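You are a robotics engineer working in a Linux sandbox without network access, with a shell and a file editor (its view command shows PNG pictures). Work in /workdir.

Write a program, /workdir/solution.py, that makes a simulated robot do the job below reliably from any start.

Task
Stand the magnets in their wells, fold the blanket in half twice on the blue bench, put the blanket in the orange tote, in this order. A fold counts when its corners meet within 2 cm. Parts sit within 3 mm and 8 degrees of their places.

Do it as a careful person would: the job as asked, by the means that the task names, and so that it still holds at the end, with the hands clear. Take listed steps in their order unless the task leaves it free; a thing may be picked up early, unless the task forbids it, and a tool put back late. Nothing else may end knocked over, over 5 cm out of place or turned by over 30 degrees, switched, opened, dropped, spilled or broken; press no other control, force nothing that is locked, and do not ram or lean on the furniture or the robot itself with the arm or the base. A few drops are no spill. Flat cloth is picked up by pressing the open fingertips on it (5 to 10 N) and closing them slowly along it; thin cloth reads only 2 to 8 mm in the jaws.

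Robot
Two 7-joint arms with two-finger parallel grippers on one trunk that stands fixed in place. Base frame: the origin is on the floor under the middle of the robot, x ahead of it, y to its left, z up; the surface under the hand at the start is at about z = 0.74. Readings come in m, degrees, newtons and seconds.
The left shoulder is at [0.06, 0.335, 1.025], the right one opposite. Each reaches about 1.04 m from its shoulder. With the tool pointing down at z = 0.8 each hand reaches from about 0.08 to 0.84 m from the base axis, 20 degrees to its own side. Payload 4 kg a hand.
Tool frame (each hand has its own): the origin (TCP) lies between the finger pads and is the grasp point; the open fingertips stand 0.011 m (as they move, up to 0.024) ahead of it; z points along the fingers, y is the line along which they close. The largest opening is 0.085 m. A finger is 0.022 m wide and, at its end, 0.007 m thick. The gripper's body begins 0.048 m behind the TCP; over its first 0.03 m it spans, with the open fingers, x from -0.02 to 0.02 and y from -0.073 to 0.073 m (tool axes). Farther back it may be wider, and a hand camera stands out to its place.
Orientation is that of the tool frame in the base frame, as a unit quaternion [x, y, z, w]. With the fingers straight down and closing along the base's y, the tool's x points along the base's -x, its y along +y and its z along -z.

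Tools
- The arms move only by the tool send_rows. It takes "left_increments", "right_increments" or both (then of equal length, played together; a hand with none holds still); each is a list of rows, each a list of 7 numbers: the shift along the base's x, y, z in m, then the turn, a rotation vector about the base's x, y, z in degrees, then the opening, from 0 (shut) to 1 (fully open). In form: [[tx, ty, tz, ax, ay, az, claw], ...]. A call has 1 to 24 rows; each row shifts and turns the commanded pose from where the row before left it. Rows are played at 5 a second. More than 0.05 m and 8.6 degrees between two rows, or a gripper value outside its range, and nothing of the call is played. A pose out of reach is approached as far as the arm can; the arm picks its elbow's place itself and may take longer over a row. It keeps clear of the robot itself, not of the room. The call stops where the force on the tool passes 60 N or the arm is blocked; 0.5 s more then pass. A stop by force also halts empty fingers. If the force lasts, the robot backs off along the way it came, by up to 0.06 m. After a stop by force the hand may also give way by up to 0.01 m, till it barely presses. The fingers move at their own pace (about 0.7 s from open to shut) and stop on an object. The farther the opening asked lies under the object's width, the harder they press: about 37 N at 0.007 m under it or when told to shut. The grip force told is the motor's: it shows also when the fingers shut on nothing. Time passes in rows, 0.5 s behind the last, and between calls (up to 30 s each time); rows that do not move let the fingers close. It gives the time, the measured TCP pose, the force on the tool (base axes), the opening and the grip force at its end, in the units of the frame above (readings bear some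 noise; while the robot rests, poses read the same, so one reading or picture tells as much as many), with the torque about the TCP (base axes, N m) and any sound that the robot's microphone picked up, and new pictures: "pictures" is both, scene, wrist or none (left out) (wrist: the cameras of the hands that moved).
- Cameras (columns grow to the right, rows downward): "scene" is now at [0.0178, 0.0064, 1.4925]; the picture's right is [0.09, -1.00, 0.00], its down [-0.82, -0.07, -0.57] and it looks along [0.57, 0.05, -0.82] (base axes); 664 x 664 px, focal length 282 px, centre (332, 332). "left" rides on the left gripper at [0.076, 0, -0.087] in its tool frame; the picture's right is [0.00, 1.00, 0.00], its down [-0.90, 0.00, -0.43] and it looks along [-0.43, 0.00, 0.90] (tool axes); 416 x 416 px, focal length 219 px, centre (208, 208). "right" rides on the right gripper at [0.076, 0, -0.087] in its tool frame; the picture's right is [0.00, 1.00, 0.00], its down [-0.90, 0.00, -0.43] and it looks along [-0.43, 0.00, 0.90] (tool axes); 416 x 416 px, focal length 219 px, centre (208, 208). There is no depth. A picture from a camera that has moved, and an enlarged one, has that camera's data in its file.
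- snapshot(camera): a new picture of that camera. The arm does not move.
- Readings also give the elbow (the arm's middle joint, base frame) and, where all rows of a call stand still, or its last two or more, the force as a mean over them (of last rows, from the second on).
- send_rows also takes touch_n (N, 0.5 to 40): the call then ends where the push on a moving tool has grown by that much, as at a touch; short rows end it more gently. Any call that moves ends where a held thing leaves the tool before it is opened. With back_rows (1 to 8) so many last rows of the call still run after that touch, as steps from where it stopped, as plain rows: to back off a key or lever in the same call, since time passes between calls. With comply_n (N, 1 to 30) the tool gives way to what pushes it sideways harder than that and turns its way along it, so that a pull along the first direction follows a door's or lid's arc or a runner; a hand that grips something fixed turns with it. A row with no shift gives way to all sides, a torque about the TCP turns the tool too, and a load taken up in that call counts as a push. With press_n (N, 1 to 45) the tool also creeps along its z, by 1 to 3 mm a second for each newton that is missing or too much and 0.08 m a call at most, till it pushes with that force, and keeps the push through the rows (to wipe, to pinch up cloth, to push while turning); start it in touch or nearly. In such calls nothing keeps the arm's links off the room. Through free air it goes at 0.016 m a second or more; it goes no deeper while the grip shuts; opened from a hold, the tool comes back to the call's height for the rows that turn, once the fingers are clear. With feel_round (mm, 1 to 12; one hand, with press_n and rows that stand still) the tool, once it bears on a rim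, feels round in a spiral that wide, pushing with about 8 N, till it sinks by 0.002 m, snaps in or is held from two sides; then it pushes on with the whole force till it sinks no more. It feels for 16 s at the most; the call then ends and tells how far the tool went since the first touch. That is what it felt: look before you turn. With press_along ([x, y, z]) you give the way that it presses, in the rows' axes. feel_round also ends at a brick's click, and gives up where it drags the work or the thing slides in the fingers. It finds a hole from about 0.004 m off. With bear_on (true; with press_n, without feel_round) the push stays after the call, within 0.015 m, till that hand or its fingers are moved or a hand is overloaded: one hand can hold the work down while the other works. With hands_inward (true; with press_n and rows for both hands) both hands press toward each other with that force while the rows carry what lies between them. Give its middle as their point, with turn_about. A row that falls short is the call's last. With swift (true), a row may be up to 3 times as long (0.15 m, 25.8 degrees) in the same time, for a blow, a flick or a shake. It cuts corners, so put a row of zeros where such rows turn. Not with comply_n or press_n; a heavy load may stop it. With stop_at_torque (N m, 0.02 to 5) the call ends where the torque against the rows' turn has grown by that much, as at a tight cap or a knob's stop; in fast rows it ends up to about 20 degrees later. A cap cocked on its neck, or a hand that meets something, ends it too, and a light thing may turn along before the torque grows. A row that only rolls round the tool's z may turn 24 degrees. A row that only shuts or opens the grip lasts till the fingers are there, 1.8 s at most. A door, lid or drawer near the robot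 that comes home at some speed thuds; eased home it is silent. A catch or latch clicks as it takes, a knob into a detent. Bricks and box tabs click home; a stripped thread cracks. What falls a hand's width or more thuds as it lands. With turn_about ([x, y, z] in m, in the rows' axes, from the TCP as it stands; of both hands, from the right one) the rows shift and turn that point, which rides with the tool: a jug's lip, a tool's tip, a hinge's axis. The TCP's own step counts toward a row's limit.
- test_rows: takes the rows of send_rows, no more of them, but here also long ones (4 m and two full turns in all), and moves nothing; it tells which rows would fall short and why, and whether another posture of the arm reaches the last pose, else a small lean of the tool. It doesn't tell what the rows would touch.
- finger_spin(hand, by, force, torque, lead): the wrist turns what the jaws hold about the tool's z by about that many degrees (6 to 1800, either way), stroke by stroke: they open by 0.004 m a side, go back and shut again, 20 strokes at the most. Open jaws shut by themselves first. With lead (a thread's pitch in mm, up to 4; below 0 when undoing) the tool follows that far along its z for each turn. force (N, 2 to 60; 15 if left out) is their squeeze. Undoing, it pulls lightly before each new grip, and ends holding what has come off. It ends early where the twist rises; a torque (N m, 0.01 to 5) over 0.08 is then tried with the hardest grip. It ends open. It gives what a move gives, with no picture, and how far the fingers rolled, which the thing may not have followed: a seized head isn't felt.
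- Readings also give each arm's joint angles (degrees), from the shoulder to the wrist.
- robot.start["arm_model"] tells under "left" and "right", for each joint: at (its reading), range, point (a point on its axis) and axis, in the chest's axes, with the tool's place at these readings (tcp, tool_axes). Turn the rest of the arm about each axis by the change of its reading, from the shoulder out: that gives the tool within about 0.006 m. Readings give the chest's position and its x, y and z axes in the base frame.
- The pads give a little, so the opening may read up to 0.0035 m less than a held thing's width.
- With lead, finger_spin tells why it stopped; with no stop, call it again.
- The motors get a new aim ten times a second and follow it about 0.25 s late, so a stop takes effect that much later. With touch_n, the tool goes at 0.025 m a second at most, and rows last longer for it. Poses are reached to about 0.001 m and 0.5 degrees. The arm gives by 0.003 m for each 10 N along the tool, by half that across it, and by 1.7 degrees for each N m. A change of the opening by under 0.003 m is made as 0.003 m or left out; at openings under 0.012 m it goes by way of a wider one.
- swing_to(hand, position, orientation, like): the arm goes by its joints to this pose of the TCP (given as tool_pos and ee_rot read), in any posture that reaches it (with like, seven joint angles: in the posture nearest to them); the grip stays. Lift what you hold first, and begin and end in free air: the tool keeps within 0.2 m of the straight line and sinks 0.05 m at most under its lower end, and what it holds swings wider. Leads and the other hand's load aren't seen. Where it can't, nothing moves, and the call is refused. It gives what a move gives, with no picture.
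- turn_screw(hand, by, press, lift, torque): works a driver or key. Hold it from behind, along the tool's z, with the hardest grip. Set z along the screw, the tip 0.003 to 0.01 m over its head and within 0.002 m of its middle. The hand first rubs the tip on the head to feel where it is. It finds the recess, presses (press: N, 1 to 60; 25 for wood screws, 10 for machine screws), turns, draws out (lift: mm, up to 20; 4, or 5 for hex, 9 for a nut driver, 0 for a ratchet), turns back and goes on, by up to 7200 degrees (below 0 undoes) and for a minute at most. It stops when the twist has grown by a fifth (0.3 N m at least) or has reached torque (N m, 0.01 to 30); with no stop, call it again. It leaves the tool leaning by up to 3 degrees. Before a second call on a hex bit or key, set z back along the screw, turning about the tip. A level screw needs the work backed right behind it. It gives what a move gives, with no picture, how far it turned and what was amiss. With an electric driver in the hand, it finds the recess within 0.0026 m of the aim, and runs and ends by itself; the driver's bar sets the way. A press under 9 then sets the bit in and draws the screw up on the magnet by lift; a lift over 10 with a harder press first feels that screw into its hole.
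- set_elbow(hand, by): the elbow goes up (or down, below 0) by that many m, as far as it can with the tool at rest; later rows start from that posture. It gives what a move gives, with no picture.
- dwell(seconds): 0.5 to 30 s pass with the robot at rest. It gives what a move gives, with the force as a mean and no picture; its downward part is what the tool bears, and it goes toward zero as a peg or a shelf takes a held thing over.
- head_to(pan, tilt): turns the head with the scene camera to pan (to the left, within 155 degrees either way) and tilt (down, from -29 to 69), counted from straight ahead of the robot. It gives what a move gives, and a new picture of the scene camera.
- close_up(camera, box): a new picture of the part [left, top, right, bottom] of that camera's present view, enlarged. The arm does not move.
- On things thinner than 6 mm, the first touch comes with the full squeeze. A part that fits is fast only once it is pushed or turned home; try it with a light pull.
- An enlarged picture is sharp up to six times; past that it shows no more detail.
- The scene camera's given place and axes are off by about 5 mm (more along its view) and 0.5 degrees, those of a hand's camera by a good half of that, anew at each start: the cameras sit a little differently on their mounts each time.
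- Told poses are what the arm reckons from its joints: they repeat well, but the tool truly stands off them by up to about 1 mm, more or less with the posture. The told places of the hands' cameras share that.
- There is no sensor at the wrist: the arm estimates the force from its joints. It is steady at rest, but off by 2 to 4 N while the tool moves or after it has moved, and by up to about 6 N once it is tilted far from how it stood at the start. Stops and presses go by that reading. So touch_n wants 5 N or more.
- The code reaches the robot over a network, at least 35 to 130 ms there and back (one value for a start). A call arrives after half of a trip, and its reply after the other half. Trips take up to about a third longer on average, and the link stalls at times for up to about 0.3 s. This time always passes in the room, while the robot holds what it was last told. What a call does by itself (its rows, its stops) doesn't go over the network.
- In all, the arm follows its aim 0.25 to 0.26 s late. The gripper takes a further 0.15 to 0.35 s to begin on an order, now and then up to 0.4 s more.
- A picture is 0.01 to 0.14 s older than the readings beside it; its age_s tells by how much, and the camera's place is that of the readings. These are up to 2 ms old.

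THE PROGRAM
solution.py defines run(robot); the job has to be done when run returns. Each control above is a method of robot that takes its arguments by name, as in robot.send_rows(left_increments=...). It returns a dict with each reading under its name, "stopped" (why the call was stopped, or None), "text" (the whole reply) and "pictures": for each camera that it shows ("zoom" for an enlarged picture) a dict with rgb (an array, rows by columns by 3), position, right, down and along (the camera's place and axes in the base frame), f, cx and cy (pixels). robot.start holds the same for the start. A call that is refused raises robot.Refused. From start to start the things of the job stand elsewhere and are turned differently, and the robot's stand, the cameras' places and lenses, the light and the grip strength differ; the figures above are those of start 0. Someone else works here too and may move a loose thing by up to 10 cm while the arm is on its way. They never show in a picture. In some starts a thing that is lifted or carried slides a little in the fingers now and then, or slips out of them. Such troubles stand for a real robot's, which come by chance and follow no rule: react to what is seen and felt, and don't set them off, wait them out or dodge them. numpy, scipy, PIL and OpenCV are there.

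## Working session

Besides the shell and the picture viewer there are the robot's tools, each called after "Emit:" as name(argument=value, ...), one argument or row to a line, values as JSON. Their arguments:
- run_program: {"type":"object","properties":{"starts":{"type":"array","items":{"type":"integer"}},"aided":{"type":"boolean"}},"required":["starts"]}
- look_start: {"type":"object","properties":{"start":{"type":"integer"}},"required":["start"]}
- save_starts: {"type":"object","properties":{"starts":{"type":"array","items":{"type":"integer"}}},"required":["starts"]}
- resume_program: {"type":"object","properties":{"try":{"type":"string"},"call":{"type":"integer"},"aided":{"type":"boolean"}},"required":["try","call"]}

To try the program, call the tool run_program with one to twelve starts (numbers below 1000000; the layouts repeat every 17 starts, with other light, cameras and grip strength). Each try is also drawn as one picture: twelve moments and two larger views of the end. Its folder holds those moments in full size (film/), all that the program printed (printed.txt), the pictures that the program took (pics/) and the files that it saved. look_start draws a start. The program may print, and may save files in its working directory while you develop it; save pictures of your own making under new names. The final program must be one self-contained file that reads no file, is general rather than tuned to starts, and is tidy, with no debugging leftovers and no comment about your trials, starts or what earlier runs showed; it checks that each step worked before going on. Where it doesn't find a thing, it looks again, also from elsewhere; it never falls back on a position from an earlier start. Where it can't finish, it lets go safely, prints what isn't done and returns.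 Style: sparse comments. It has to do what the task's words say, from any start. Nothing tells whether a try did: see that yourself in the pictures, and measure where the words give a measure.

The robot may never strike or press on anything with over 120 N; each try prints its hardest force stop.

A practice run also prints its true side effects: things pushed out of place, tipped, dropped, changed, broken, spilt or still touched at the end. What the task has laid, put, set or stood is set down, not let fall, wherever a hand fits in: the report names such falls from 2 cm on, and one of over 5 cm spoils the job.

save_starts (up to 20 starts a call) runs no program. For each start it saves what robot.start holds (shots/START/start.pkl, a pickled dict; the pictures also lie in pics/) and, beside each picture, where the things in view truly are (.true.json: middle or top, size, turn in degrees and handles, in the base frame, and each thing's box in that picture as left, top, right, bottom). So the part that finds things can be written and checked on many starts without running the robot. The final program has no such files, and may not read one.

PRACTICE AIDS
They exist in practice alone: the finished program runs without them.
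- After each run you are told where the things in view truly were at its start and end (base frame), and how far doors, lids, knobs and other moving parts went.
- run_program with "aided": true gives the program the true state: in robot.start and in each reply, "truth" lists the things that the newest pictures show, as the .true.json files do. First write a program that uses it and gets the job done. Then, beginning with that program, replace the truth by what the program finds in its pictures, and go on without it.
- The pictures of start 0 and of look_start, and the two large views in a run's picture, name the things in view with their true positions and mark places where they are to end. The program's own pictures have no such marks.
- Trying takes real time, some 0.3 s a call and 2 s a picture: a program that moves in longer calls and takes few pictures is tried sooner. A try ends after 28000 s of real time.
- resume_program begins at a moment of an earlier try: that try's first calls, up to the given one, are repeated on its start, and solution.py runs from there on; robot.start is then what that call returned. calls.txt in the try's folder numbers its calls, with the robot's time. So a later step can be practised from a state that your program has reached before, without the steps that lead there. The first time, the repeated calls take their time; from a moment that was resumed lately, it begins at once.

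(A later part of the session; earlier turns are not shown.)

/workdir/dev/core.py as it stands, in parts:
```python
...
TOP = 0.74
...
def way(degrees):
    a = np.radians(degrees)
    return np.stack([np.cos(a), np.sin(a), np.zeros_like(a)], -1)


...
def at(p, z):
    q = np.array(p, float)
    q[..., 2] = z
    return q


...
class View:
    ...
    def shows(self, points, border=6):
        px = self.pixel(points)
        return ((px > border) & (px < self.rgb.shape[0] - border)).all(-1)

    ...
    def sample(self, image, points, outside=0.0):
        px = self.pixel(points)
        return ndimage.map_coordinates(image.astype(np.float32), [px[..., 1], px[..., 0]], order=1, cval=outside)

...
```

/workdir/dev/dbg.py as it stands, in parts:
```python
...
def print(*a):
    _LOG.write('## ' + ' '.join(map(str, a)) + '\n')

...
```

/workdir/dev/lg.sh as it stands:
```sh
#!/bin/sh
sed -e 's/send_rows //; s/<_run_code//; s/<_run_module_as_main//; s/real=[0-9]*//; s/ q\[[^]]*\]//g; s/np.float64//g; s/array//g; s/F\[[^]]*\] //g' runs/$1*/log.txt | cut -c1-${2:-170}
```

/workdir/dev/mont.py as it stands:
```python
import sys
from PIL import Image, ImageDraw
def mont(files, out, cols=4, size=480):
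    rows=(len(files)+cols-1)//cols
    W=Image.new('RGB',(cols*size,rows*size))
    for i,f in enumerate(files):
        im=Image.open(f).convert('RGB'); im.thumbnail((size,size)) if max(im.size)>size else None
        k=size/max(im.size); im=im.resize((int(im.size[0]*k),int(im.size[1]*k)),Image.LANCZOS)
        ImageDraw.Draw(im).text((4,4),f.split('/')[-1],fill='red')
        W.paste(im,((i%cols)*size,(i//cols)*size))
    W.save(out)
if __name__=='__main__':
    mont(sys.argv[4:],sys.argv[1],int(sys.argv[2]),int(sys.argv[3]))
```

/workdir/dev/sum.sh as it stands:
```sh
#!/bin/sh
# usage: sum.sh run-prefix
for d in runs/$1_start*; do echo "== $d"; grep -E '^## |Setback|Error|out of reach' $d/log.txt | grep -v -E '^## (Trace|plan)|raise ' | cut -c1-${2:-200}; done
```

Emit:
resume_program(
  try="033_start1",
  call=122,
  aided=true,
)

```text
start 1: the program ran to its end; ended at 386 s after 9 calls; force stops 0; side effects: spark blanket is still touched; picture: runs/037_start1/film.png
truly, at the start (base frame, m): magnet middle [0.575, -0.422, 0.757], turned 58.0 degrees; magnet middle [0.352, -0.42, 0.757], turned 84.0 degrees; magnet middle [0.464, -0.437, 0.757], turned -59.0 degrees; magnet middle [0.646, -0.451, 0.757], turned -143.0 degrees; magnet middle [0.78, -0.303, 0.757], turned -150.0 degrees; blanket middle [0.621, 0.149, 0.76], its own corners [[0.463, 0.176, 0.741], [0.582, 0.106, 0.741], [0.682, 0.225, 0.746], [0.626, 0.102, 0.741]], 23% lying open; blue bench top [0.625, 0.234, 0.74], turned 90.0 degrees; orange tote top [0.548, -0.265, 0.744], turned -90.0 degrees; spool washer middle [0.56, -0.585, 0.745], turned -90.0 degrees; small wire spool middle [0.45, -0.628, 0.769], turned -90.0 degrees; tote middle [0.52, -0.265,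 0.756], turned -90.0 degrees; brake disc middle [0.56, -0.66, 0.745], turned -90.0 degrees; brake spring middle [0.61, -0.725, 0.75], turned -90.0 degrees; wing nut middle [0.61, -0.795, 0.75], turned -90.0 degrees
truly, at the end (base frame, m): magnet middle [0.575, -0.422, 0.757], turned 58.0 degrees; magnet middle [0.352, -0.42, 0.757], turned 84.0 degrees; magnet middle [0.464, -0.437, 0.757], turned -59.0 degrees; magnet middle [0.646, -0.451, 0.757], turned -143.0 degrees; magnet middle [0.78, -0.303, 0.757], turned -150.0 degrees; blanket middle [0.551, -0.181, 0.795], its own corners [[0.443, -0.115, 0.741], [0.438, -0.133, 0.761], [0.443, -0.11, 0.741], [0.447, -0.112, 0.741]], 18% lying open; orange tote top [0.548, -0.265, 0.744], turned -90.0 degrees; tote middle [0.52, -0.265, 0.756], turned -90.0 degrees; small wire spool middle [0.45, -0.628, 0.769], turned -90.0 degrees
```

```bash
cd /workdir; sh dev/sum.sh 036; sh dev/sum.sh 037;  python3 dev/mont.py v/m.png 4 416 $(ls runs/036*/pics/*right.png | tail -2) $(ls runs/037*/pics/*right.png | tail -2)
```

```text
== runs/036_start1
## {'shut': 0.0, 'bite': 0.03, 'inset': 0.026, 'opening': 0.058, 'tilts': (5, 35), 'side': 1, 'force': 8}
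## clear 0.049499284666826696
## START [[0, -2, -2], [15, 0, 2], [-9, 1, 1]] worst 24 [(0.0847, 0.0), (0.0853, 0.0)] 0.762
## HANG [[37, -61, 16], [11, -68, 58], [-12, 0, 0]] worst 92 [(0.0031, 31.6), (0.0024, 31.5)] 0.949
## HANG [[41, -97, 23], [9, -104, 65], [-11, 2, 1]] worst 125 [(0.0031, 31.1), (0.0024, 30.2)] 0.956
     > left hand out of reach, approached as far as the arm can: row 8 (row 8: joint 4 at its end (1 is at the shoulder); short by 0.018 m and 0.0 degrees)
<run_path>.Setback: a hand did not get to its place
== runs/037_start1
## {'shut': 0.0045, 'bite': 0.036, 'inset': 0.026, 'opening': 0.058, 'tilts': (5, 35), 'side': 1, 'force': 8}
## clear 0.049499284666826696
## START [[0, -2, -2], [15, 0, 2], [-9, 1, 1]] worst 24 [(0.0847, 0.0), (0.0853, 0.0)] 0.762
## HANG [[3, -1, -9], [-16, -2, 29], [-5, -3, -5]] worst 42 [(0.0054, 4.7), (0.0044, 2.5)] 0.952
## HANG [[1, -5, -1], [-24, -8, 37], [-1, -4, 3]] worst 46 [(0.0054, 3.6), (0.0041, 1.0)] 0.96
     > left hand out of reach, approached as far as the arm can: row 8 (row 8: joint 4 at its end (1 is at the shoulder); short by 0.015 m and 0.0 degrees)
<run_path>.Setback: a hand did not get to its place
```

View /workdir/v/m.png

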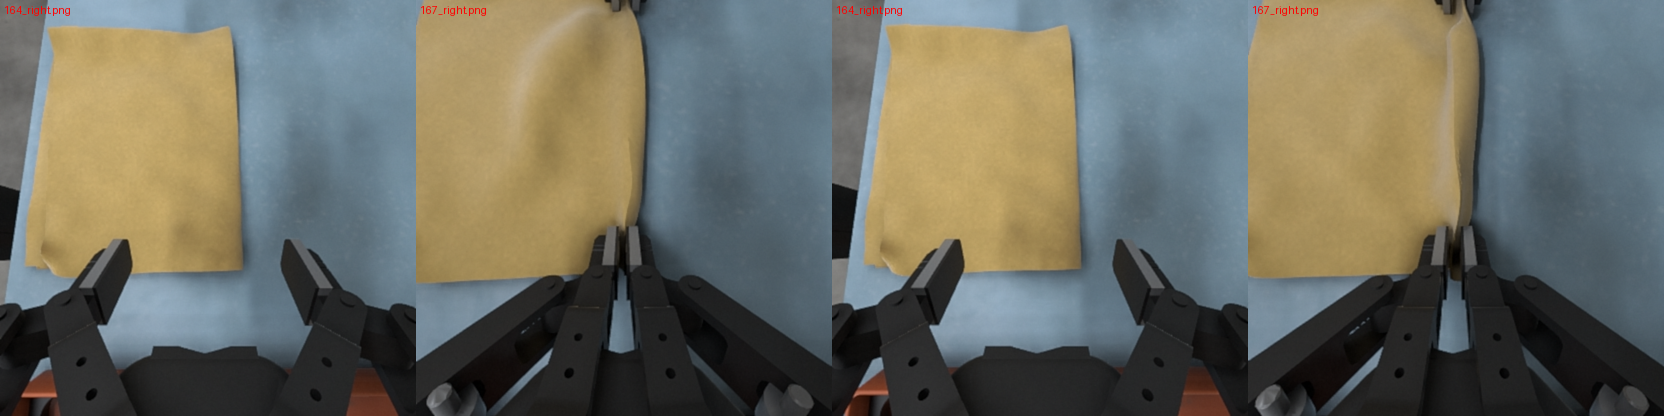

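```bash
cd /workdir && sh dev/lg.sh 024 170 | sed -n 1,42p; ls runs/024*/pics/*.png | head -24; sed -n 74,92p runs/024*/calls.txt | tr '\n' ';'
```

```text
[1] snapshot look t=None  scene
     c [[0.652, -0.072, 0.872], [0.594, 0.262, 0.856], [0.633, 0.209, 1.307], [0.586, -0.075, 1.301]] open 0.09 top 1.321
## stage 0.1830106483451954
[2] carry<lay_hem<spread t=224.8   | l [0.41  0.269 1.205] gap 0.0017 g30.4 | r [ 0.411 -0.021  1.205] gap 0.002 g4.8
     c [[0.441, -0.039, 0.785], [0.405, 0.305, 0.778], [0.446, 0.253, 1.205], [0.388, -0.021, 1.223]] open 0.09 top 1.236
[3] carry<lay_hem<spread t=230.2   | l [0.895 0.27  0.775] gap 0.0017 g30.9 | r [ 0.895 -0.019  0.775] gap 0.002 g4.3
     c [[0.491, -0.06, 0.741], [0.47, 0.296, 0.741], [0.93, 0.258, 0.763], [0.871, -0.025, 0.79]] open 0.89 top 0.806
[4] carry<lay_hem<spread t=231.0   | l [0.899 0.269 0.77 ] gap 0.0017 g30.8 | r [ 0.9  -0.02  0.77] gap 0.002 g4.8
     c [[0.495, -0.061, 0.741], [0.472, 0.295, 0.741], [0.934, 0.259, 0.756], [0.876, -0.026, 0.786]] open 0.89 top 0.802
[5] grip<lay_hem<spread t=232.5   | l [0.899 0.27  0.77 ] gap 0.0585 g0.0 | r [ 0.9  -0.02  0.77] gap 0.0575 g0.0
     c [[0.495, -0.061, 0.741], [0.472, 0.295, 0.741], [0.948, 0.293, 0.741], [0.949, -0.043, 0.756]] open 0.97 top 0.758
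[6] lay_hem<spread t=234.5   | l [0.819 0.269 0.891] gap 0.0585 g0.1 | r [ 0.82  -0.019  0.891] gap 0.0575 g0.0
[7] reach<pinch_hem<spread t=237.4   | l [0.534 0.495 1.06 ] gap 0.0853 g0.1
[8] swing_to swing<reach<pinch_hem t=245.9   | r [ 0.556 -0.276  1.06 ] gap 0.0581 g0.1
[9] reach<pinch_hem<spread t=248.6  right+left | l [0.44 0.3  0.86] gap 0.0853 g0.1 | r [ 0.44  -0.049  0.86 ] gap 0.0853 g0.0
## corners [(([0.474, 0.293]), True), (([ 0.497, -0.06 ]), True)]
[10] pinch<pinch_hem<spread t=250.6   | l [0.49  0.283 0.744] gap 0.0585 g0.0 | r [ 0.512 -0.049  0.744] gap 0.0585 g0.1
[11] pinch<pinch_hem<spread t=255.3   | l [0.494 0.255 0.742] gap 0.002 g31.2 | r [ 0.513 -0.019  0.744] gap 0.0024 g31.1
     c [[0.495, -0.021, 0.742], [0.485, 0.255, 0.741], [0.94, 0.303, 0.741], [0.949, -0.042, 0.755]] open 0.94 top 0.758
[12] pinch<pinch_hem<spread t=256.4   | l [0.492 0.255 0.762] gap 0.0017 g30.3 | r [ 0.51  -0.02   0.762] gap 0.0024 g31.1
     c [[0.492, -0.022, 0.76], [0.483, 0.254, 0.76], [0.939, 0.304, 0.741], [0.949, -0.041, 0.755]] open 0.94 top 0.776
## laying 0.7562637296095495 [0.59  0.075 0.74 ] 3.8011896558382148 1
[13] lay<spread t=263.2   | l [0.886 0.232 1.219] gap 0.0017 g30.5 | r [ 0.904 -0.042  1.218] gap 0.0024 g30.1
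     c [[0.897, -0.045, 1.203], [0.882, 0.23, 1.212], [0.866, 0.219, 0.77], [0.949, -0.105, 0.818]] open 0.14 top 1.239
[14] lay<spread t=268.6   | l [0.396 0.2   0.779] gap 0.0017 g30.7 | r [ 0.414 -0.074  0.78 ] gap 0.0024 g30.6
     c [[0.396, -0.075, 0.779], [0.388, 0.2, 0.777], [0.842, 0.22, 0.741], [0.815, -0.129, 0.741]] open 0.9 top 0.795
[15] lay<spread t=270.3   | l [0.363 0.196 0.752] gap 0.0017 g31.2 | r [ 0.38  -0.076  0.752] gap 0.0024 g31.0
     c [[0.362, -0.077, 0.751], [0.354, 0.196, 0.752], [0.809, 0.245, 0.741], [0.818, -0.107, 0.741]] open 0.94 top 0.767
[16] smooth_off<spread t=274.1   | l [0.342 0.224 0.74 ] gap 0.0405 g1.2 | r [ 0.364 -0.106  0.742] gap 0.0408 g1.3
     c [[0.335, -0.12, 0.741], [0.33, 0.227, 0.741], [0.795, 0.247, 0.741], [0.808, -0.102, 0.741]] open 0.99 top 0.753
[17] smooth_off<spread t=276.0   | l [0.34  0.224 0.818] gap 0.0401 g0.0 | r [ 0.362 -0.107  0.82 ] gap 0.0405 g0.0
     c [[0.335, -0.123, 0.741], [0.327, 0.223, 0.741], [0.792, 0.247, 0.741], [0.807, -0.102, 0.741]] open 0.99 top 0.753
[18] reach<inspect<measure t=278.8  right+left | l [0.519 0.11  1.052] gap 0.0853 g0.1 | r [ 0.557 -0.277  1.06 ] gap 0.0853 g0.0
## corners [(([0.792, 0.245]), True), (([0.32 , 0.221]), True), (([ 0.807, -0.102]), True), (([ 0.336, -0.116]), True)]
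## size [(0.4734926927177459), (0.4708076795635198)] [0.348 0.337] 0.9697431610942251
[19] reach<fold<fold_twice t=282.4  right+left | l [0.558 0.21  0.922] gap 0.0853 g0.1 | r [ 0.571 -0.084  0.922] gap 0.0853 g0.1
## corners [(([0.792, 0.244]), True), (([0.318, 0.22 ]), True), (([ 0.806, -0.1  ]), True), (([ 0.335, -0.117]), True)]
## crease [0.563 0.062 0.74 ] 2.5932049772185946 0.341121332513932
[20] pinch<fold<fold_twice t=284.8   | l [0.555 0.208 0.737] gap 0.0853 g0.0 | r [ 0.569 -0.085  0.737] gap 0.0853 g0.1
[21] pinch<fold<fold_twice t=292.1   | l [0.558 0.207 0.743] gap 0.0122 g31.1 | r [ 0.571 -0.084  0.743] gap 0.0024 g29.9
     c [[0.375, -0.124, 0.741], [0.368, 0.225, 0.741], [0.761, 0.248, 0.741], [0.772, -0.105, 0.741]] open 0.84 top 0.776
[22] pinch<fold<fold_twice t=293.3   | l [0.555 0.208 0.761] gap 0.0119 g29.1 | r [ 0.569 -0.085  0.762] gap 0.0024 g29.6
runs/024_start1/pics/099_scene.png
runs/024_start1/pics/100_scene.png
runs/024_start1/pics/110_left.png
runs/024_start1/pics/110_right.png
runs/024_start1/pics/120_left.png
runs/024_start1/pics/120_right.png
runs/024_start1/pics/122_left.png
runs/024_start1/pics/122_right.png
runs/024_start1/pics/134_left.png
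runs/024_start1/pics/134_right.png
runs/024_start1/pics/137_left.png
runs/024_start1/pics/137_right.png
runs/024_start1/pics/149_left.png
runs/024_start1/pics/149_right.png
runs/024_start1/pics/150_scene.png
74 220.0 s snapshot;75 224.8 s send_rows;76 230.2 s send_rows;77 231.0 s send_rows;78 232.5 s send_rows;79 234.5 s send_rows;80 237.4 s send_rows;81 245.9 s swing_to;82 248.6 s send_rows;83 250.6 s send_rows;84 255.3 s send_rows;85 256.4 s send_rows;86 263.2 s send_rows;87 268.6 s send_rows;88 270.3 s send_rows;89 274.1 s send_rows;90 276.0 s send_rows;91 278.8 s send_rows;92 282.4 s send_rows;
```

```bash
cd /workdir && python3 dev/mont.py v/m.png 3 560 shots/0/pics/000_scene.png shots/4/pics/000_scene.png shots/9/pics/000_scene.png shots/2/pics/000_scene.png shots/15/pics/000_scene.png shots/7/pics/000_scene.png; python3 - <<'EOF'
import json,numpy as np,pickle
for s in range(17):
    d=json.load(open(f'/workdir/shots/{s}/pics/000_scene.true.json')); d=d if isinstance(d,list) else d['things']
    T={t['name']:t for t in d}
    st=pickle.load(open(f'/workdir/shots/{s}/start.pkl','rb'))
    o=np.array(T['tote']['centre']); a=np.radians(T['tote']['yaw']+90); U=np.array([np.cos(a),np.sin(a),0]); V=np.cross([0,0,1],U)
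    uv=lambda p:(round(float((np.array(p)-o)@U),3),round(float((np.array(p)-o)@V),3))
    print(s,'tote',o[:2],T['tote']['yaw'],'blanket',uv(T['blanket']['centre']) if 'blanket' in T else None,'mag',[uv(t['centre']) for t in d if t['name'].startswith('magnet')], st.get('head pan, tilt'))
print([k for k in st]); print([t['name'] for t in d]); print(T['blanket']); print([t for t in d if t['name'].startswith('magnet')][0]); print(T['tote'])
EOF
```

```text
0 tote [ 0.62  -0.115] -90.0 blanket (-0.007, 0.488) mag [(-0.155, -0.165), (-0.096, -0.155), (-0.035, -0.16), (0.022, -0.174), (0.233, -0.087)] [5.0, 55.0]
1 tote [ 0.52  -0.265] -90.0 blanket (0.101, 0.414) mag [(0.055, -0.157), (-0.168, -0.155), (-0.056, -0.172), (0.126, -0.186), (0.26, -0.038)] [-14.2, 52.0]
2 tote [ 0.62  -0.065] -90.0 blanket (0.02, 0.386) mag [(-0.126, -0.165), (-0.07, -0.188), (0.002, -0.171), (0.266, -0.083), (0.158, -0.188)] [8.4, 56.4]
3 tote [ 0.62  -0.165] -90.0 blanket (0.06, 0.525) mag [(-0.149, -0.169), (-0.094, -0.158), (0.005, -0.177), (0.069, -0.179), (0.163, -0.173)] [4.7, 47.4]
4 tote [ 0.322 -0.626] -135.0 blanket (0.052, 0.373) mag [(-0.14, -0.148), (-0.124, -0.205), (-0.045, -0.165), (-0.194, -0.182), (0.119, -0.16)] [-46.5, 48.5]
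5 tote [ 0.57  -0.265] -90.0 blanket (0.008, 0.381) mag [(-0.145, -0.165), (-0.093, -0.169), (0.07, -0.175), (-0.193, -0.166), (0.318, -0.124)] [-13.9, 51.7]
6 tote [ 0.62  -0.065] -90.0 blanket (-0.006, 0.469) mag [(-0.164, -0.174), (-0.071, -0.174), (-0.011, -0.16), (0.05, -0.156), (0.201, -0.169)] [9.6, 51.3]
7 tote [ 0.52  -0.465] -90.0 blanket (0.127, 0.433) mag [(-0.137, -0.154), (-0.07, -0.165), (0.001, -0.175), (0.106, -0.184), (0.27, -0.17)] [2.1, 54.6]
8 tote [ 0.62  -0.065] -90.0 blanket (-0.014, 0.46) mag [(-0.154, -0.18), (-0.06, -0.187), (0.107, -0.174), (0.312, -0.181), (0.038, -0.172)] [11.6, 46.7]
9 tote [ 0.47  -0.515] -90.0 blanket (0.072, 0.383) mag [(0.044, -0.167), (-0.134, -0.167), (0.312, -0.124), (-0.019, -0.164), (0.227, -0.089)] [-1.5, 54.2]
10 tote [ 0.62  -0.065] -90.0 blanket (0.068, 0.404) mag [(-0.165, -0.149), (-0.089, -0.169), (-0.031, -0.181), (0.064, -0.173), (0.122, -0.165)] [4.3, 49.9]
11 tote [ 0.62  -0.165] -90.0 blanket (0.102, 0.373) mag [(-0.145, -0.159), (-0.075, -0.175), (-0.017, -0.151), (0.047, -0.172), (0.155, -0.172)] [0.1, 49.5]
12 tote [ 0.52  -0.265] -90.0 blanket (0.094, 0.379) mag [(-0.168, -0.172), (-0.013, -0.153), (0.097, -0.169), (0.038, -0.18), (0.2, -0.155)] [-11.8, 54.8]
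13 tote [ 0.62  -0.165] -90.0 blanket (0.037, 0.413) mag [(-0.027, -0.172), (-0.174, -0.157), (-0.106, -0.167), (0.227, -0.124), (0.144, -0.156)] [-1.0, 50.7]
14 tote [ 0.62  -0.215] -90.0 blanket (0.04, 0.508) mag [(-0.174, -0.183), (-0.094, -0.169), (-0.01, -0.165), (0.046, -0.167), (0.156, -0.177)] [-0.5, 55.5]
15 tote [ 0.62  -0.265] -90.0 blanket (0.005, 0.427) mag [(-0.115, -0.166), (0.289, -0.088), (-0.035, -0.162), (0.059, -0.168), (0.129, -0.196)] [-7.8, 48.7]
16 tote [ 0.52  -0.265] -90.0 blanket (0.101, 0.385) mag [(-0.107, -0.173), (-0.169, -0.158), (-0.046, -0.154), (0.088, -0.165), (0.272, -0.103)] [-14.3, 57.4]
['stopped', 'text', 'time', 'left_tool_pos', 'left_ee_rot', 'left_ft_force', 'left_ft_torque', 'left_finger_gap', 'left_grasp_force', 'left_joint angles', 'left_elbow', 'right_tool_pos', 'right_ee_rot', 'right_ft_force', 'right_ft_torque', 'right_finger_gap', 'right_grasp_force', 'right_joint angles', 'right_elbow', 'chest position', 'chest axes', 'head pan, tilt', 'pictures', 'arm_model']
['magnet', 'magnet', 'magnet', 'magnet', 'magnet', 'blanket', 'blue bench', 'orange tote', 'small wire spool', 'spool washer', 'brake disc', 'brake spring', 'wing nut', 'tote', 'feeder base']
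{'name': 'blanket', 'centre': [0.621, 0.12, 0.76], 'corners': [[0.461, 0.095, 0.745], [0.717, 0.027, 0.743], [0.752, 0.172, 0.748], [0.466, 0.145, 0.741]], 'top_z': 0.819, 'own_corners': [[0.466, 0.145, 0.741], [0.594, 0.082, 0.741], [0.685, 0.194, 0.741], [0.687, 0.049, 0.741]], 'lies_open': 0.21, 'box': [207, 272, 259, 358]}
{'name': 'magnet', 'centre': [0.413, -0.438, 0.757], 'size': [0.032, 0.032, 0.035], 'yaw': 119.0, 'tilt': 0, 'foot_top_z': [0.74, 0.775], 'box': [437, 320, 450, 334]}
{'name': 'tote', 'centre': [0.52, -0.265, 0.756], 'size': [0.232, 0.35, 0.032], 'yaw': -90.0, 'tilt': 0, 'foot_top_z': [0.74, 0.772], 'box': [321, 257, 436, 372]}
```

View /workdir/v/m.png

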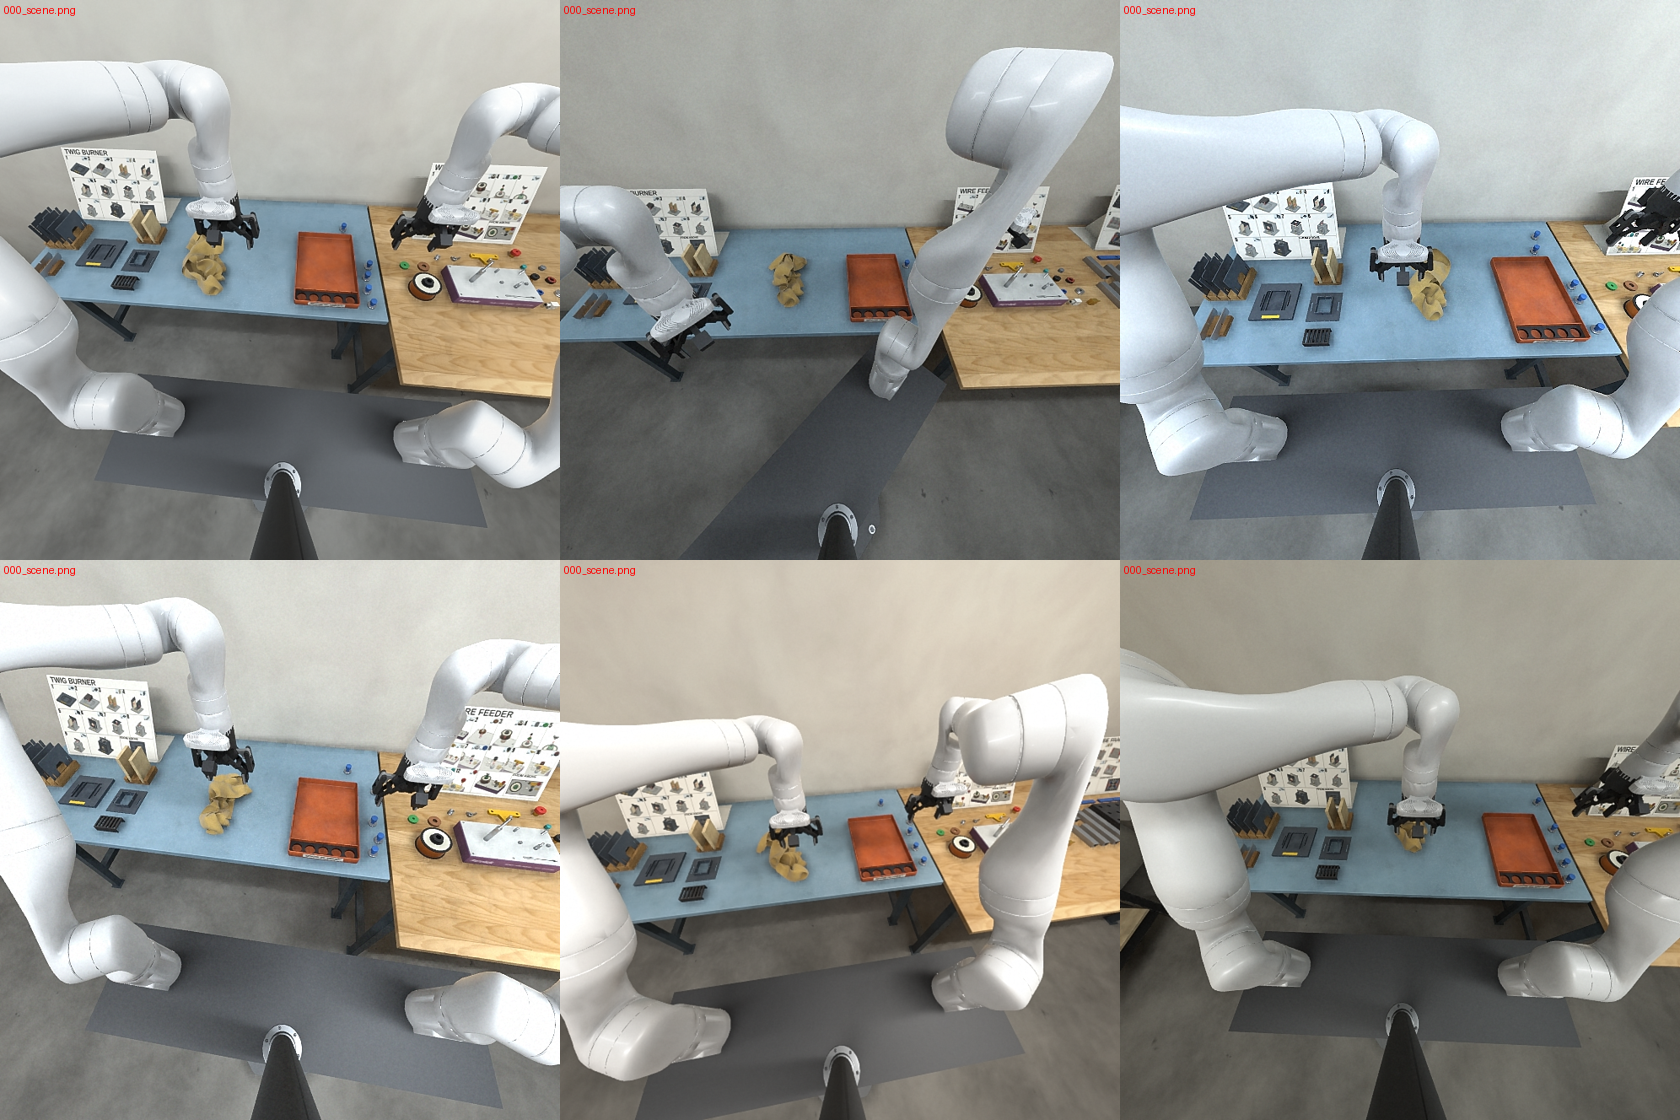

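```bash
cd /workdir && cat dev/e1.py | head -50; ls runs/002_start4/pics runs/003_start0/pics 2>/dev/null | grep png | head -40; ls runs | head -3; ls pics | head
```

```text
def run(robot):
    b = Bot(robot)
    print(robot.start['truth'])
    r = b.move(left=([0.62, 0.37, 0.95], down(0), 1), right=([0.5, -0.2, 0.87], down(0), 1), pictures='both')
    print(r['text']); print(r.keys()); print(r['truth'])
    b.call('close_up', camera='left', box=[104, 104, 312, 312])
    b.call('close_up', camera='right', box=[0, 60, 208, 268])
    r = b.move(right=([0.524, -0.27, 0.83], down(0), 0.5), pictures='wrist')
    r = b.move(right=([0.524, -0.27, 0.768], down(0), 0.5), step=0.02, pictures='wrist')
    r = b.move(right=(None, None, 0), hold=3, pictures='wrist')
    r = b.move(right=([0.524, -0.27, 0.83],), step=0.01, pictures='wrist')
    print(r['text'])
    r = b.move(right=([0.475, -0.115, 0.83],), pictures='wrist')
    r = b.move(right=([0.475, -0.115, 0.76],), touch_n=6, pictures='wrist')
    r = b.move(right=(None, None, 0.4), hold=3, pictures='wrist')
    r = b.move(right=([0.475, -0.115, 0.86],), pictures='wrist')
    print(r['truth'])
    r = b.move(left=([0.47, 0.33, 0.80], down(0), 0.7), pictures='wrist')
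    r = b.move(left=([0.47, 0.33, 0.745], down(0), 0.7), touch_n=6, pictures='wrist')
    r = b.call('send_rows', left_increments=[[0]*6+[c] for c in np.linspace(0.7, 0, 10)] + [[0]*7]*3, press_n=7, pictures='wrist')
    b.claw['left'] = 0
    print(r['text'])
    r = b.move(left=([0.55, 0.3, 1.0],), pictures='both')
    print(b.truth(r, 'blanket'))
    r = b.move(left=([0.6, 0.25, 1.35],), right=([0.55, -0.3, 1.0], Rot.from_euler('x', 80, degrees=True) * down(90), 1), pictures='both')
    print(b.truth(r, 'blanket'))
    r = b.call('dwell', seconds=2)
    r = b.call('snapshot', camera='right')
    print(r['text'])
    print(b.truth(r, 'blanket'))
000_left.png
000_right.png
000_scene.png
000_left.png
000_right.png
000_scene.png
001_left.png
001_right.png
001_scene.png
002_zoom.png
003_zoom.png
004_right.png
005_right.png
006_right.png
008_right.png
009_right.png
010_right.png
012_right.png
013_right.png
014_left.png
016_left.png
017_left.png
019_left.png
019_scene.png
020_left.png
020_right.png
020_scene.png
022_right.png
002_start4
003_start0
004_start0
```

```bash
cd /workdir && python3 dev/mont.py v/m.png 3 560 runs/034_start1/pics/174_right.png runs/034_start1/pics/171_right.png shots/4/pics/000_right.png shots/7/pics/000_right.png shots/15/pics/000_right.png shots/9/pics/000_left.png
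```

```text
(no output)
```

View /workdir/v/m.png

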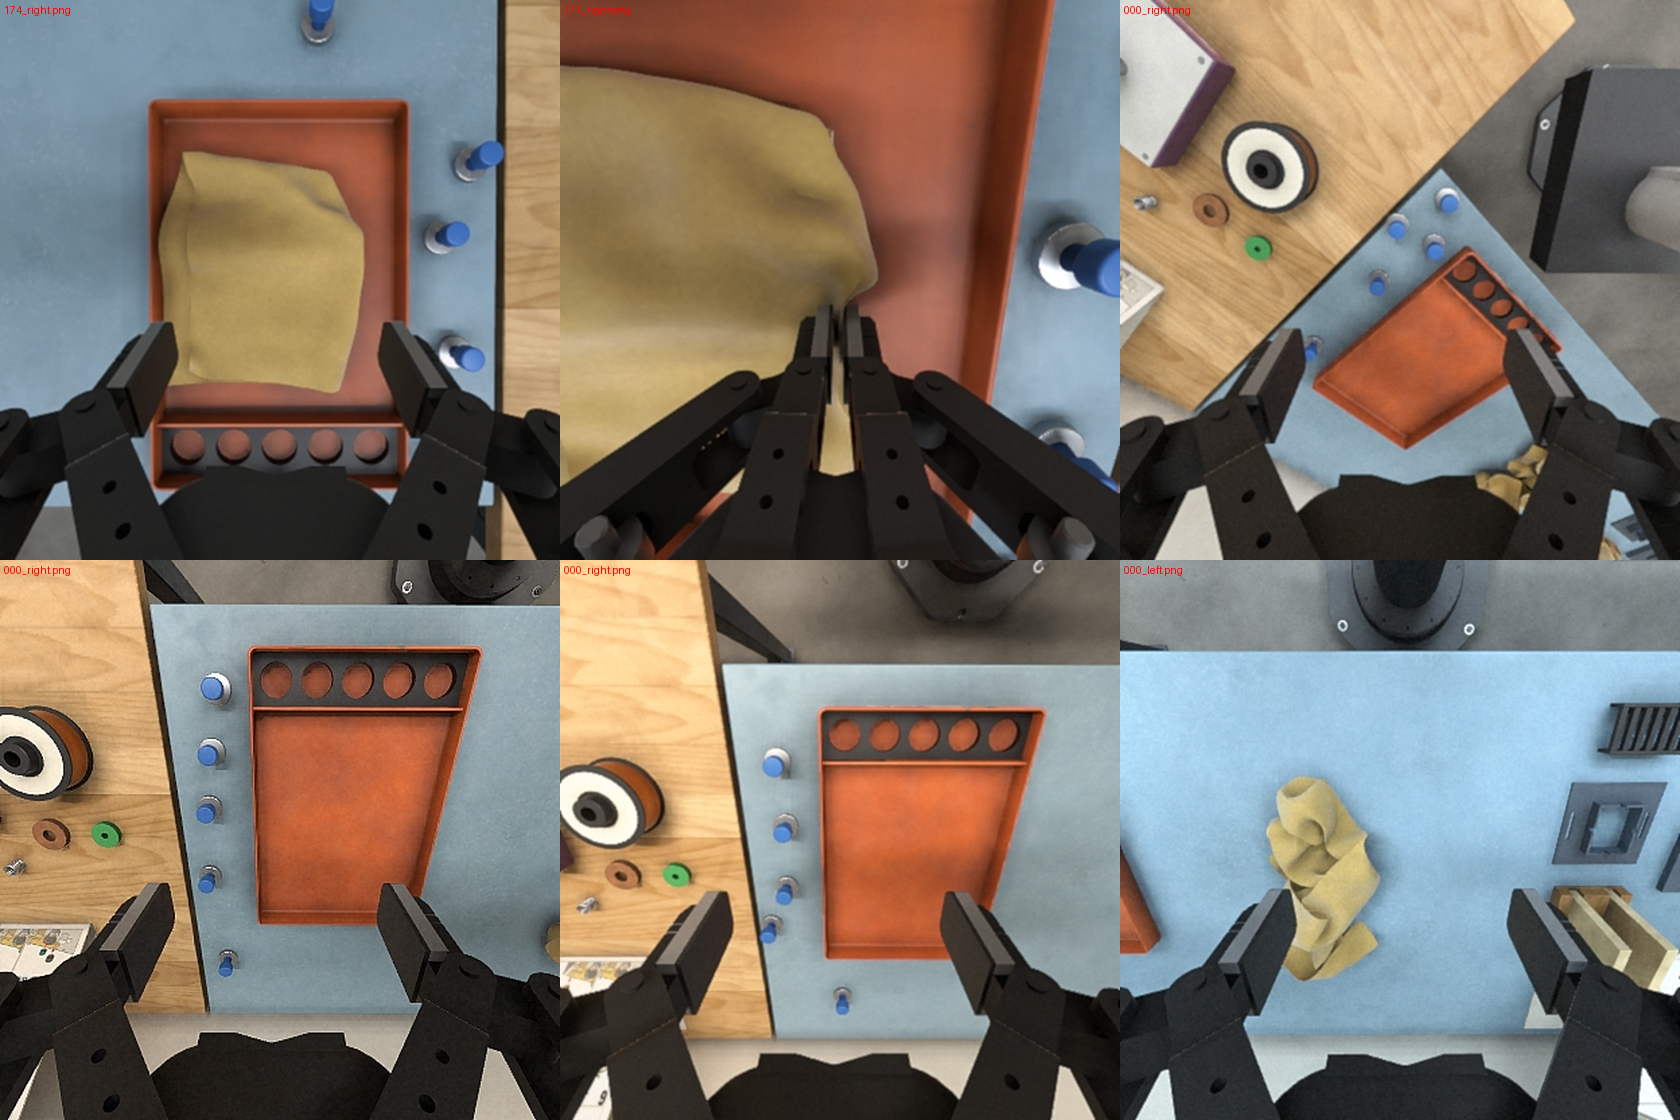

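```bash
cd /workdir && ls runs/*/pics/009_right.png; R=$(dirname $(ls runs/*/pics/003_zoom.png | head -1)); echo $R; python3 dev/mont.py v/m.png 4 416 $R/001_right.png $R/003_zoom.png $R/004_right.png $R/005_right.png $R/008_right.png $R/009_right.png $R/010_right.png $R/013_right.png; grep -E "gap|tool_pos" $R/../printed.txt | head -12
```

```text
runs/003_start0/pics/009_right.png
runs/003_start0/pics
[1] send_rows t=2.9 real=3.9 stop=None l: [0.6195, 0.3697, 0.9503] F[-1.4, 2.0, -1.8] gap 0.0852 g0.0 r: [0.4992, -0.1996, 0.8701] F[1.7, -0.8, 0.2] gap 0.0852 g0.2
left_tool_pos: [0.6195, 0.3697, 0.9503]
left_finger_gap: 0.0852
right_tool_pos: [0.4992, -0.1996, 0.8701]
right_finger_gap: 0.0852
dict_keys(['stopped', 'text', 'time', 'left_tool_pos', 'left_ee_rot', 'left_ft_force', 'left_ft_torque', 'left_finger_gap', 'left_grasp_force', 'left_joint angles', 'left_elbow', 'right_tool_pos', 'right_ee_rot', 'right_ft_force', 'right_ft_torque', 'right_finger_gap', 'right_grasp_force', 'right_joint angles', 'right_elbow', "left joints allow a turn about the tool's z of", "right joints allow a turn about the tool's z of", 'chest position', 'chest axes', 'head pan, tilt', 'truth', 'pictures'])
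[2] close_up t=None real=0.6 stop=None l: None FNone gap None gNone r: None FNone gap None gNone
[3] close_up t=None real=0.6 stop=None l: None FNone gap None gNone r: None FNone gap None gNone
[4] send_rows t=5.0 real=2.5 stop=None l: [0.6195, 0.3696, 0.9503] F[-1.4, 2.1, -1.9] gap 0.0852 g0.0 r: [0.5244, -0.2706, 0.8295] F[0.4, 0.0, -0.6] gap 0.0428 g0.1
[5] send_rows t=6.4 real=1.7 stop=None l: [0.6195, 0.3696, 0.9503] F[-1.3, 1.9, -1.7] gap 0.0852 g0.0 r: [0.524, -0.2698, 0.7682] F[1.1, -0.1, 0.4] gap 0.0428 g0.1
[6] send_rows t=8.4 real=2.3 stop=None l: [0.6195, 0.3696, 0.9503] F[-1.2, 2.1, -1.9] gap 0.0852 g0.1 r: [0.5239, -0.2696, 0.7688] F[0.9, -0.1, 1.2] gap 0.032 g36.7
[7] send_rows t=10.4 real=3.3 stop=None l: [0.6195, 0.3696, 0.9503] F[-1.5, 2.2, -1.7] gap 0.0852 g0.0 r: [0.5241, -0.2703, 0.8299] F[0.6, 0.1, -0.7] gap 0.032 g36.9
```

View /workdir/v/m.png

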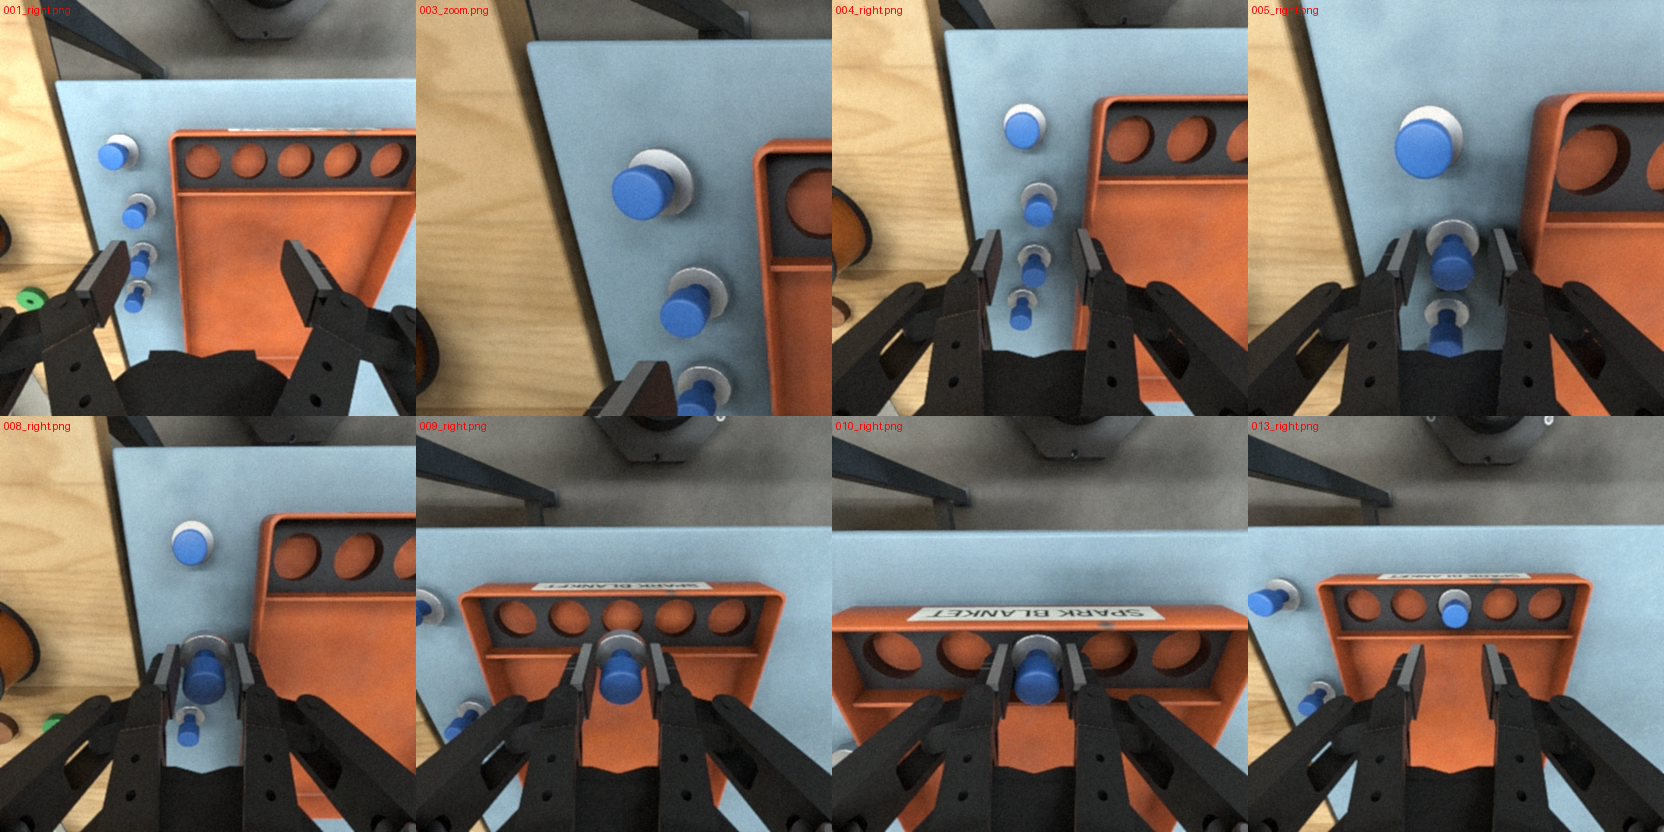

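```bash
cd /workdir && cat > dev/off.py <<'EOF'
import sys, json, time, pickle
exec(open('/workdir/dev/core.py').read())
from PIL import Image
np.set_printoptions(precision=4,suppress=True,linewidth=200,legacy='1.25')
def start(s): return pickle.load(open(f'/workdir/shots/{s}/start.pkl','rb'))
def truth(s,cam='scene'):
    d=json.load(open(f'/workdir/shots/{s}/pics/000_{cam}.true.json')); return d if isinstance(d,list) else d['things']
def load(png):
    d=json.load(open(png[:-4]+'.json')); d['rgb']=np.array(Image.open(png).convert('RGB')); return d
EOF
cat runs/034_start1/pics/174_right.json; cat > /tmp/a.py <<'EOF'
exec(open('/workdir/dev/off.py').read())
for s in range(17):
    st=start(s); T=truth(s); tote=[t for t in T if t['name']=='tote'][0]
    U=way(tote['yaw']+90.); V=way(tote['yaw']+180.); o=at(tote['centre'],TOP)
    for cam in ('scene','right'):
        v=View(st['pictures'][cam]); out=[]
        P=np.array([at(t['centre'],0.774) for t in T if t['name']=='magnet']); P=P[v.shows(P)]
        c=np.array([v.sample(x,P) for x in (v.r,v.g,v.b)]).T
        B=o+np.array([-0.19,-0.1,0.0,0.1,0.25])[:,None]*U+0.15*V; B=B[v.shows(B)]
        b=np.median(np.array([v.sample(x,B) for x in (v.r,v.g,v.b)]),1) if len(B) else np.ones(3)
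        print(s,cam,'knob r/b',np.round(c[:,0]/c[:,2],2),'g/b',np.round(c[:,1]/c[:,2],2),'b',np.round(c[:,2]),'bench',np.round(b[:2]/b[2],2),round(b[2]))
EOF
python3 /tmp/a.py
```

```text
{"position": [0.5398, -0.2644, 1.0299], "right": [-0.0038, -1.0, 0.0003], "down": [-0.9999, 0.0038, 0.0114], "along": [-0.0114, -0.0003, -0.9999], "f": 218.9, "cx": 208.0, "cy": 208.0, "age_s": 0.078}0 scene knob r/b [0.46 0.47 0.48 0.56 0.63] g/b [0.69 0.7  0.7  0.76 0.82] b [167. 172. 135. 153. 175.] bench [0.74 0.9 ] 174
0 right knob r/b [0.37 0.36 0.36 0.38 0.41] g/b [0.64 0.64 0.62 0.63 0.66] b [234. 237. 200. 198. 215.] bench [0.77 0.92] 206
1 scene knob r/b [0.42 0.41 0.44 0.47 0.51] g/b [0.65 0.64 0.66 0.67 0.7 ] b [139. 153. 152. 109. 111.] bench [0.78 0.91] 121
1 right knob r/b [0.34 0.5  0.38 0.36 0.45] g/b [0.59 0.68 0.62 0.6  0.66] b [205. 250. 225. 171. 158.] bench [0.75 0.9 ] 164
2 scene knob r/b [0.37 0.37 0.38 0.37 0.99] g/b [0.62 0.61 0.61 0.62 1.02] b [214. 200. 177. 198.  43.] bench [0.75 0.9 ] 192
2 right knob r/b [0.4  0.38 0.38 0.38 0.37] g/b [0.64 0.63 0.63 0.63 0.63] b [199. 191. 174. 193. 187.] bench [0.91 0.95] 158
3 scene knob r/b [0.36 0.36 0.35 0.36 0.36] g/b [0.6  0.59 0.59 0.59 0.6 ] b [152. 158. 144. 138. 143.] bench [0.7  0.87] 154
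3 right knob r/b [0.36 0.34 0.34 0.36 0.35] g/b [0.61 0.6  0.6  0.6  0.6 ] b [183. 183. 164. 164. 175.] bench [0.77 0.91] 150
4 scene knob r/b [0.95 0.95 0.94 0.93 0.51] g/b [0.98 0.98 0.98 0.97 0.72] b [132. 134. 143. 165. 141.] bench [0.73 0.89] 142
4 right knob r/b [0.37 0.37 0.37 0.41 0.49] g/b [0.62 0.63 0.62 0.65 0.65] b [206. 207. 176. 205. 122.] bench [1.06 0.97] 137
5 scene knob r/b [0.41 0.43 0.44 0.41 0.47] g/b [0.64 0.65 0.66 0.65 0.69] b [183. 178. 150. 188. 132.] bench [0.83 0.96] 138
5 right knob r/b [0.5  0.43 0.36 0.42] g/b [0.7  0.66 0.62 0.66] b [244. 235. 215. 183.] bench [0.79 0.93] 181
6 scene knob r/b [0.35 0.34 0.35 0.35 0.33] g/b [0.6  0.59 0.59 0.6  0.59] b [145. 132.  97. 103. 119.] bench [0.73 0.91] 167
6 right knob r/b [0.34 0.32 0.34 0.34 0.33] g/b [0.61 0.59 0.59 0.6  0.6 ] b [196. 185. 161. 170. 186.] bench [0.98 0.96] 145
7 scene knob r/b [0.41 0.38 0.4  0.39 0.39] g/b [0.65 0.63 0.63 0.63 0.63] b [151. 145. 138. 138. 118.] bench [0.78 0.95] 137
7 right knob r/b [0.48 0.41 0.39 0.38 0.41] g/b [0.69 0.65 0.64 0.63 0.65] b [202. 190. 181. 173. 159.] bench [0.85 0.97] 168
8 scene knob r/b [0.4  0.44 0.5  0.57 0.47] g/b [0.64 0.68 0.73 0.77 0.7 ] b [145. 113. 123. 131. 119.] bench [0.82 0.96] 132
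8 right knob r/b [0.39 0.37 0.36 0.38 0.37] g/b [0.64 0.63 0.62 0.63 0.62] b [182. 157. 164. 177. 162.] bench [0.93 0.97] 152
9 scene knob r/b [0.35 0.35 0.36 0.34 0.37] g/b [0.61 0.61 0.62 0.61 0.62] b [217. 228. 187. 226. 191.] bench [0.71 0.88] 197
9 right knob r/b [0.34 0.49 0.34 0.36 0.34] g/b [0.62 0.7  0.61 0.63 0.61] b [229. 247. 211. 235. 209.] bench [0.75 0.91] 209
10 scene knob r/b [0.69 0.68 0.69 0.68 0.68] g/b [0.86 0.85 0.86 0.85 0.85] b [150. 150. 138. 132. 140.] bench [0.66 0.86] 164
10 right knob r/b [0.37 0.34 0.35 0.36 0.35] g/b [0.62 0.6  0.59 0.6  0.6 ] b [212. 209. 180. 189. 191.] bench [1.65 1.12] 94
11 scene knob r/b [0.38 0.41 0.43 0.47 0.52] g/b [0.61 0.64 0.64 0.67 0.71] b [157. 160. 138. 138. 154.] bench [0.7  0.87] 153
11 right knob r/b [0.35 0.34 0.35 0.36 0.4 ] g/b [0.61 0.6  0.61 0.61 0.65] b [186. 188. 167. 167. 165.] bench [0.77 0.93] 166
12 scene knob r/b [0.38 0.38 0.43 0.41 0.46] g/b [0.64 0.63 0.66 0.65 0.69] b [205. 188. 144. 175. 146.] bench [0.77 0.92] 164
12 right knob r/b [0.49 0.35 0.4  0.35 0.46] g/b [0.7  0.61 0.62 0.61 0.67] b [257. 244. 182. 232. 180.] bench [0.76 0.9 ] 191
13 scene knob r/b [0.37 0.38 0.37 0.41 0.42] g/b [0.63 0.63 0.62 0.66 0.66] b [103. 121. 117.  96.  87.] bench [0.77 0.94] 141
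13 right knob r/b [0.34 0.43 0.36 0.34 0.34] g/b [0.6  0.65 0.61 0.61 0.61] b [163. 181. 169. 157. 163.] bench [1.04 0.97] 120
14 scene knob r/b [0.66 0.68 0.72 0.77 0.77] g/b [0.81 0.83 0.86 0.89 0.9 ] b [138. 137. 115. 112. 125.] bench [0.82 0.94] 128
14 right knob r/b [0.52 0.4  0.37 0.39 0.37] g/b [0.7  0.64 0.62 0.62 0.61] b [172. 161. 146. 127. 141.] bench [0.83 0.94] 135
15 scene knob r/b [0.46 0.5  0.47 0.47 1.12] g/b [0.68 0.71 0.68 0.69 1.07] b [174. 147. 163. 157.  33.] bench [0.8  0.94] 162
15 right knob r/b [0.45 0.41 0.4  0.39 0.4 ] g/b [0.68 0.66 0.66 0.65 0.66] b [223. 194. 215. 202. 202.] bench [0.88 0.98] 154
16 scene knob r/b [0.47 0.45 0.48 0.46 0.51] g/b [0.7  0.68 0.71 0.68 0.72] b [178. 177. 176. 154. 145.] bench [0.68 0.87] 169
16 right knob r/b [0.32 0.38 0.28 0.29 1.03] g/b [0.57 0.61 0.56 0.56 1.02] b [214. 221. 204. 186.  44.] bench [1. 1.] 1
```

```bash
cd /workdir && python3 - <<'EOF'
from PIL import Image
ims=[]
for s,c in ((9,'left'),(7,'right'),(2,'left'),(15,'left')):
    im=Image.open(f'shots/{s}/pics/000_{c}.png').convert('RGB')
    ims.append(im.crop((60,230,140,330)).resize((400,500),Image.NEAREST))
W=Image.new('RGB',(1600,500))
for i,im in enumerate(ims): W.paste(im,(400*i,0))
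W.save('v/m.png')
EOF
```

```text
(no output)
```

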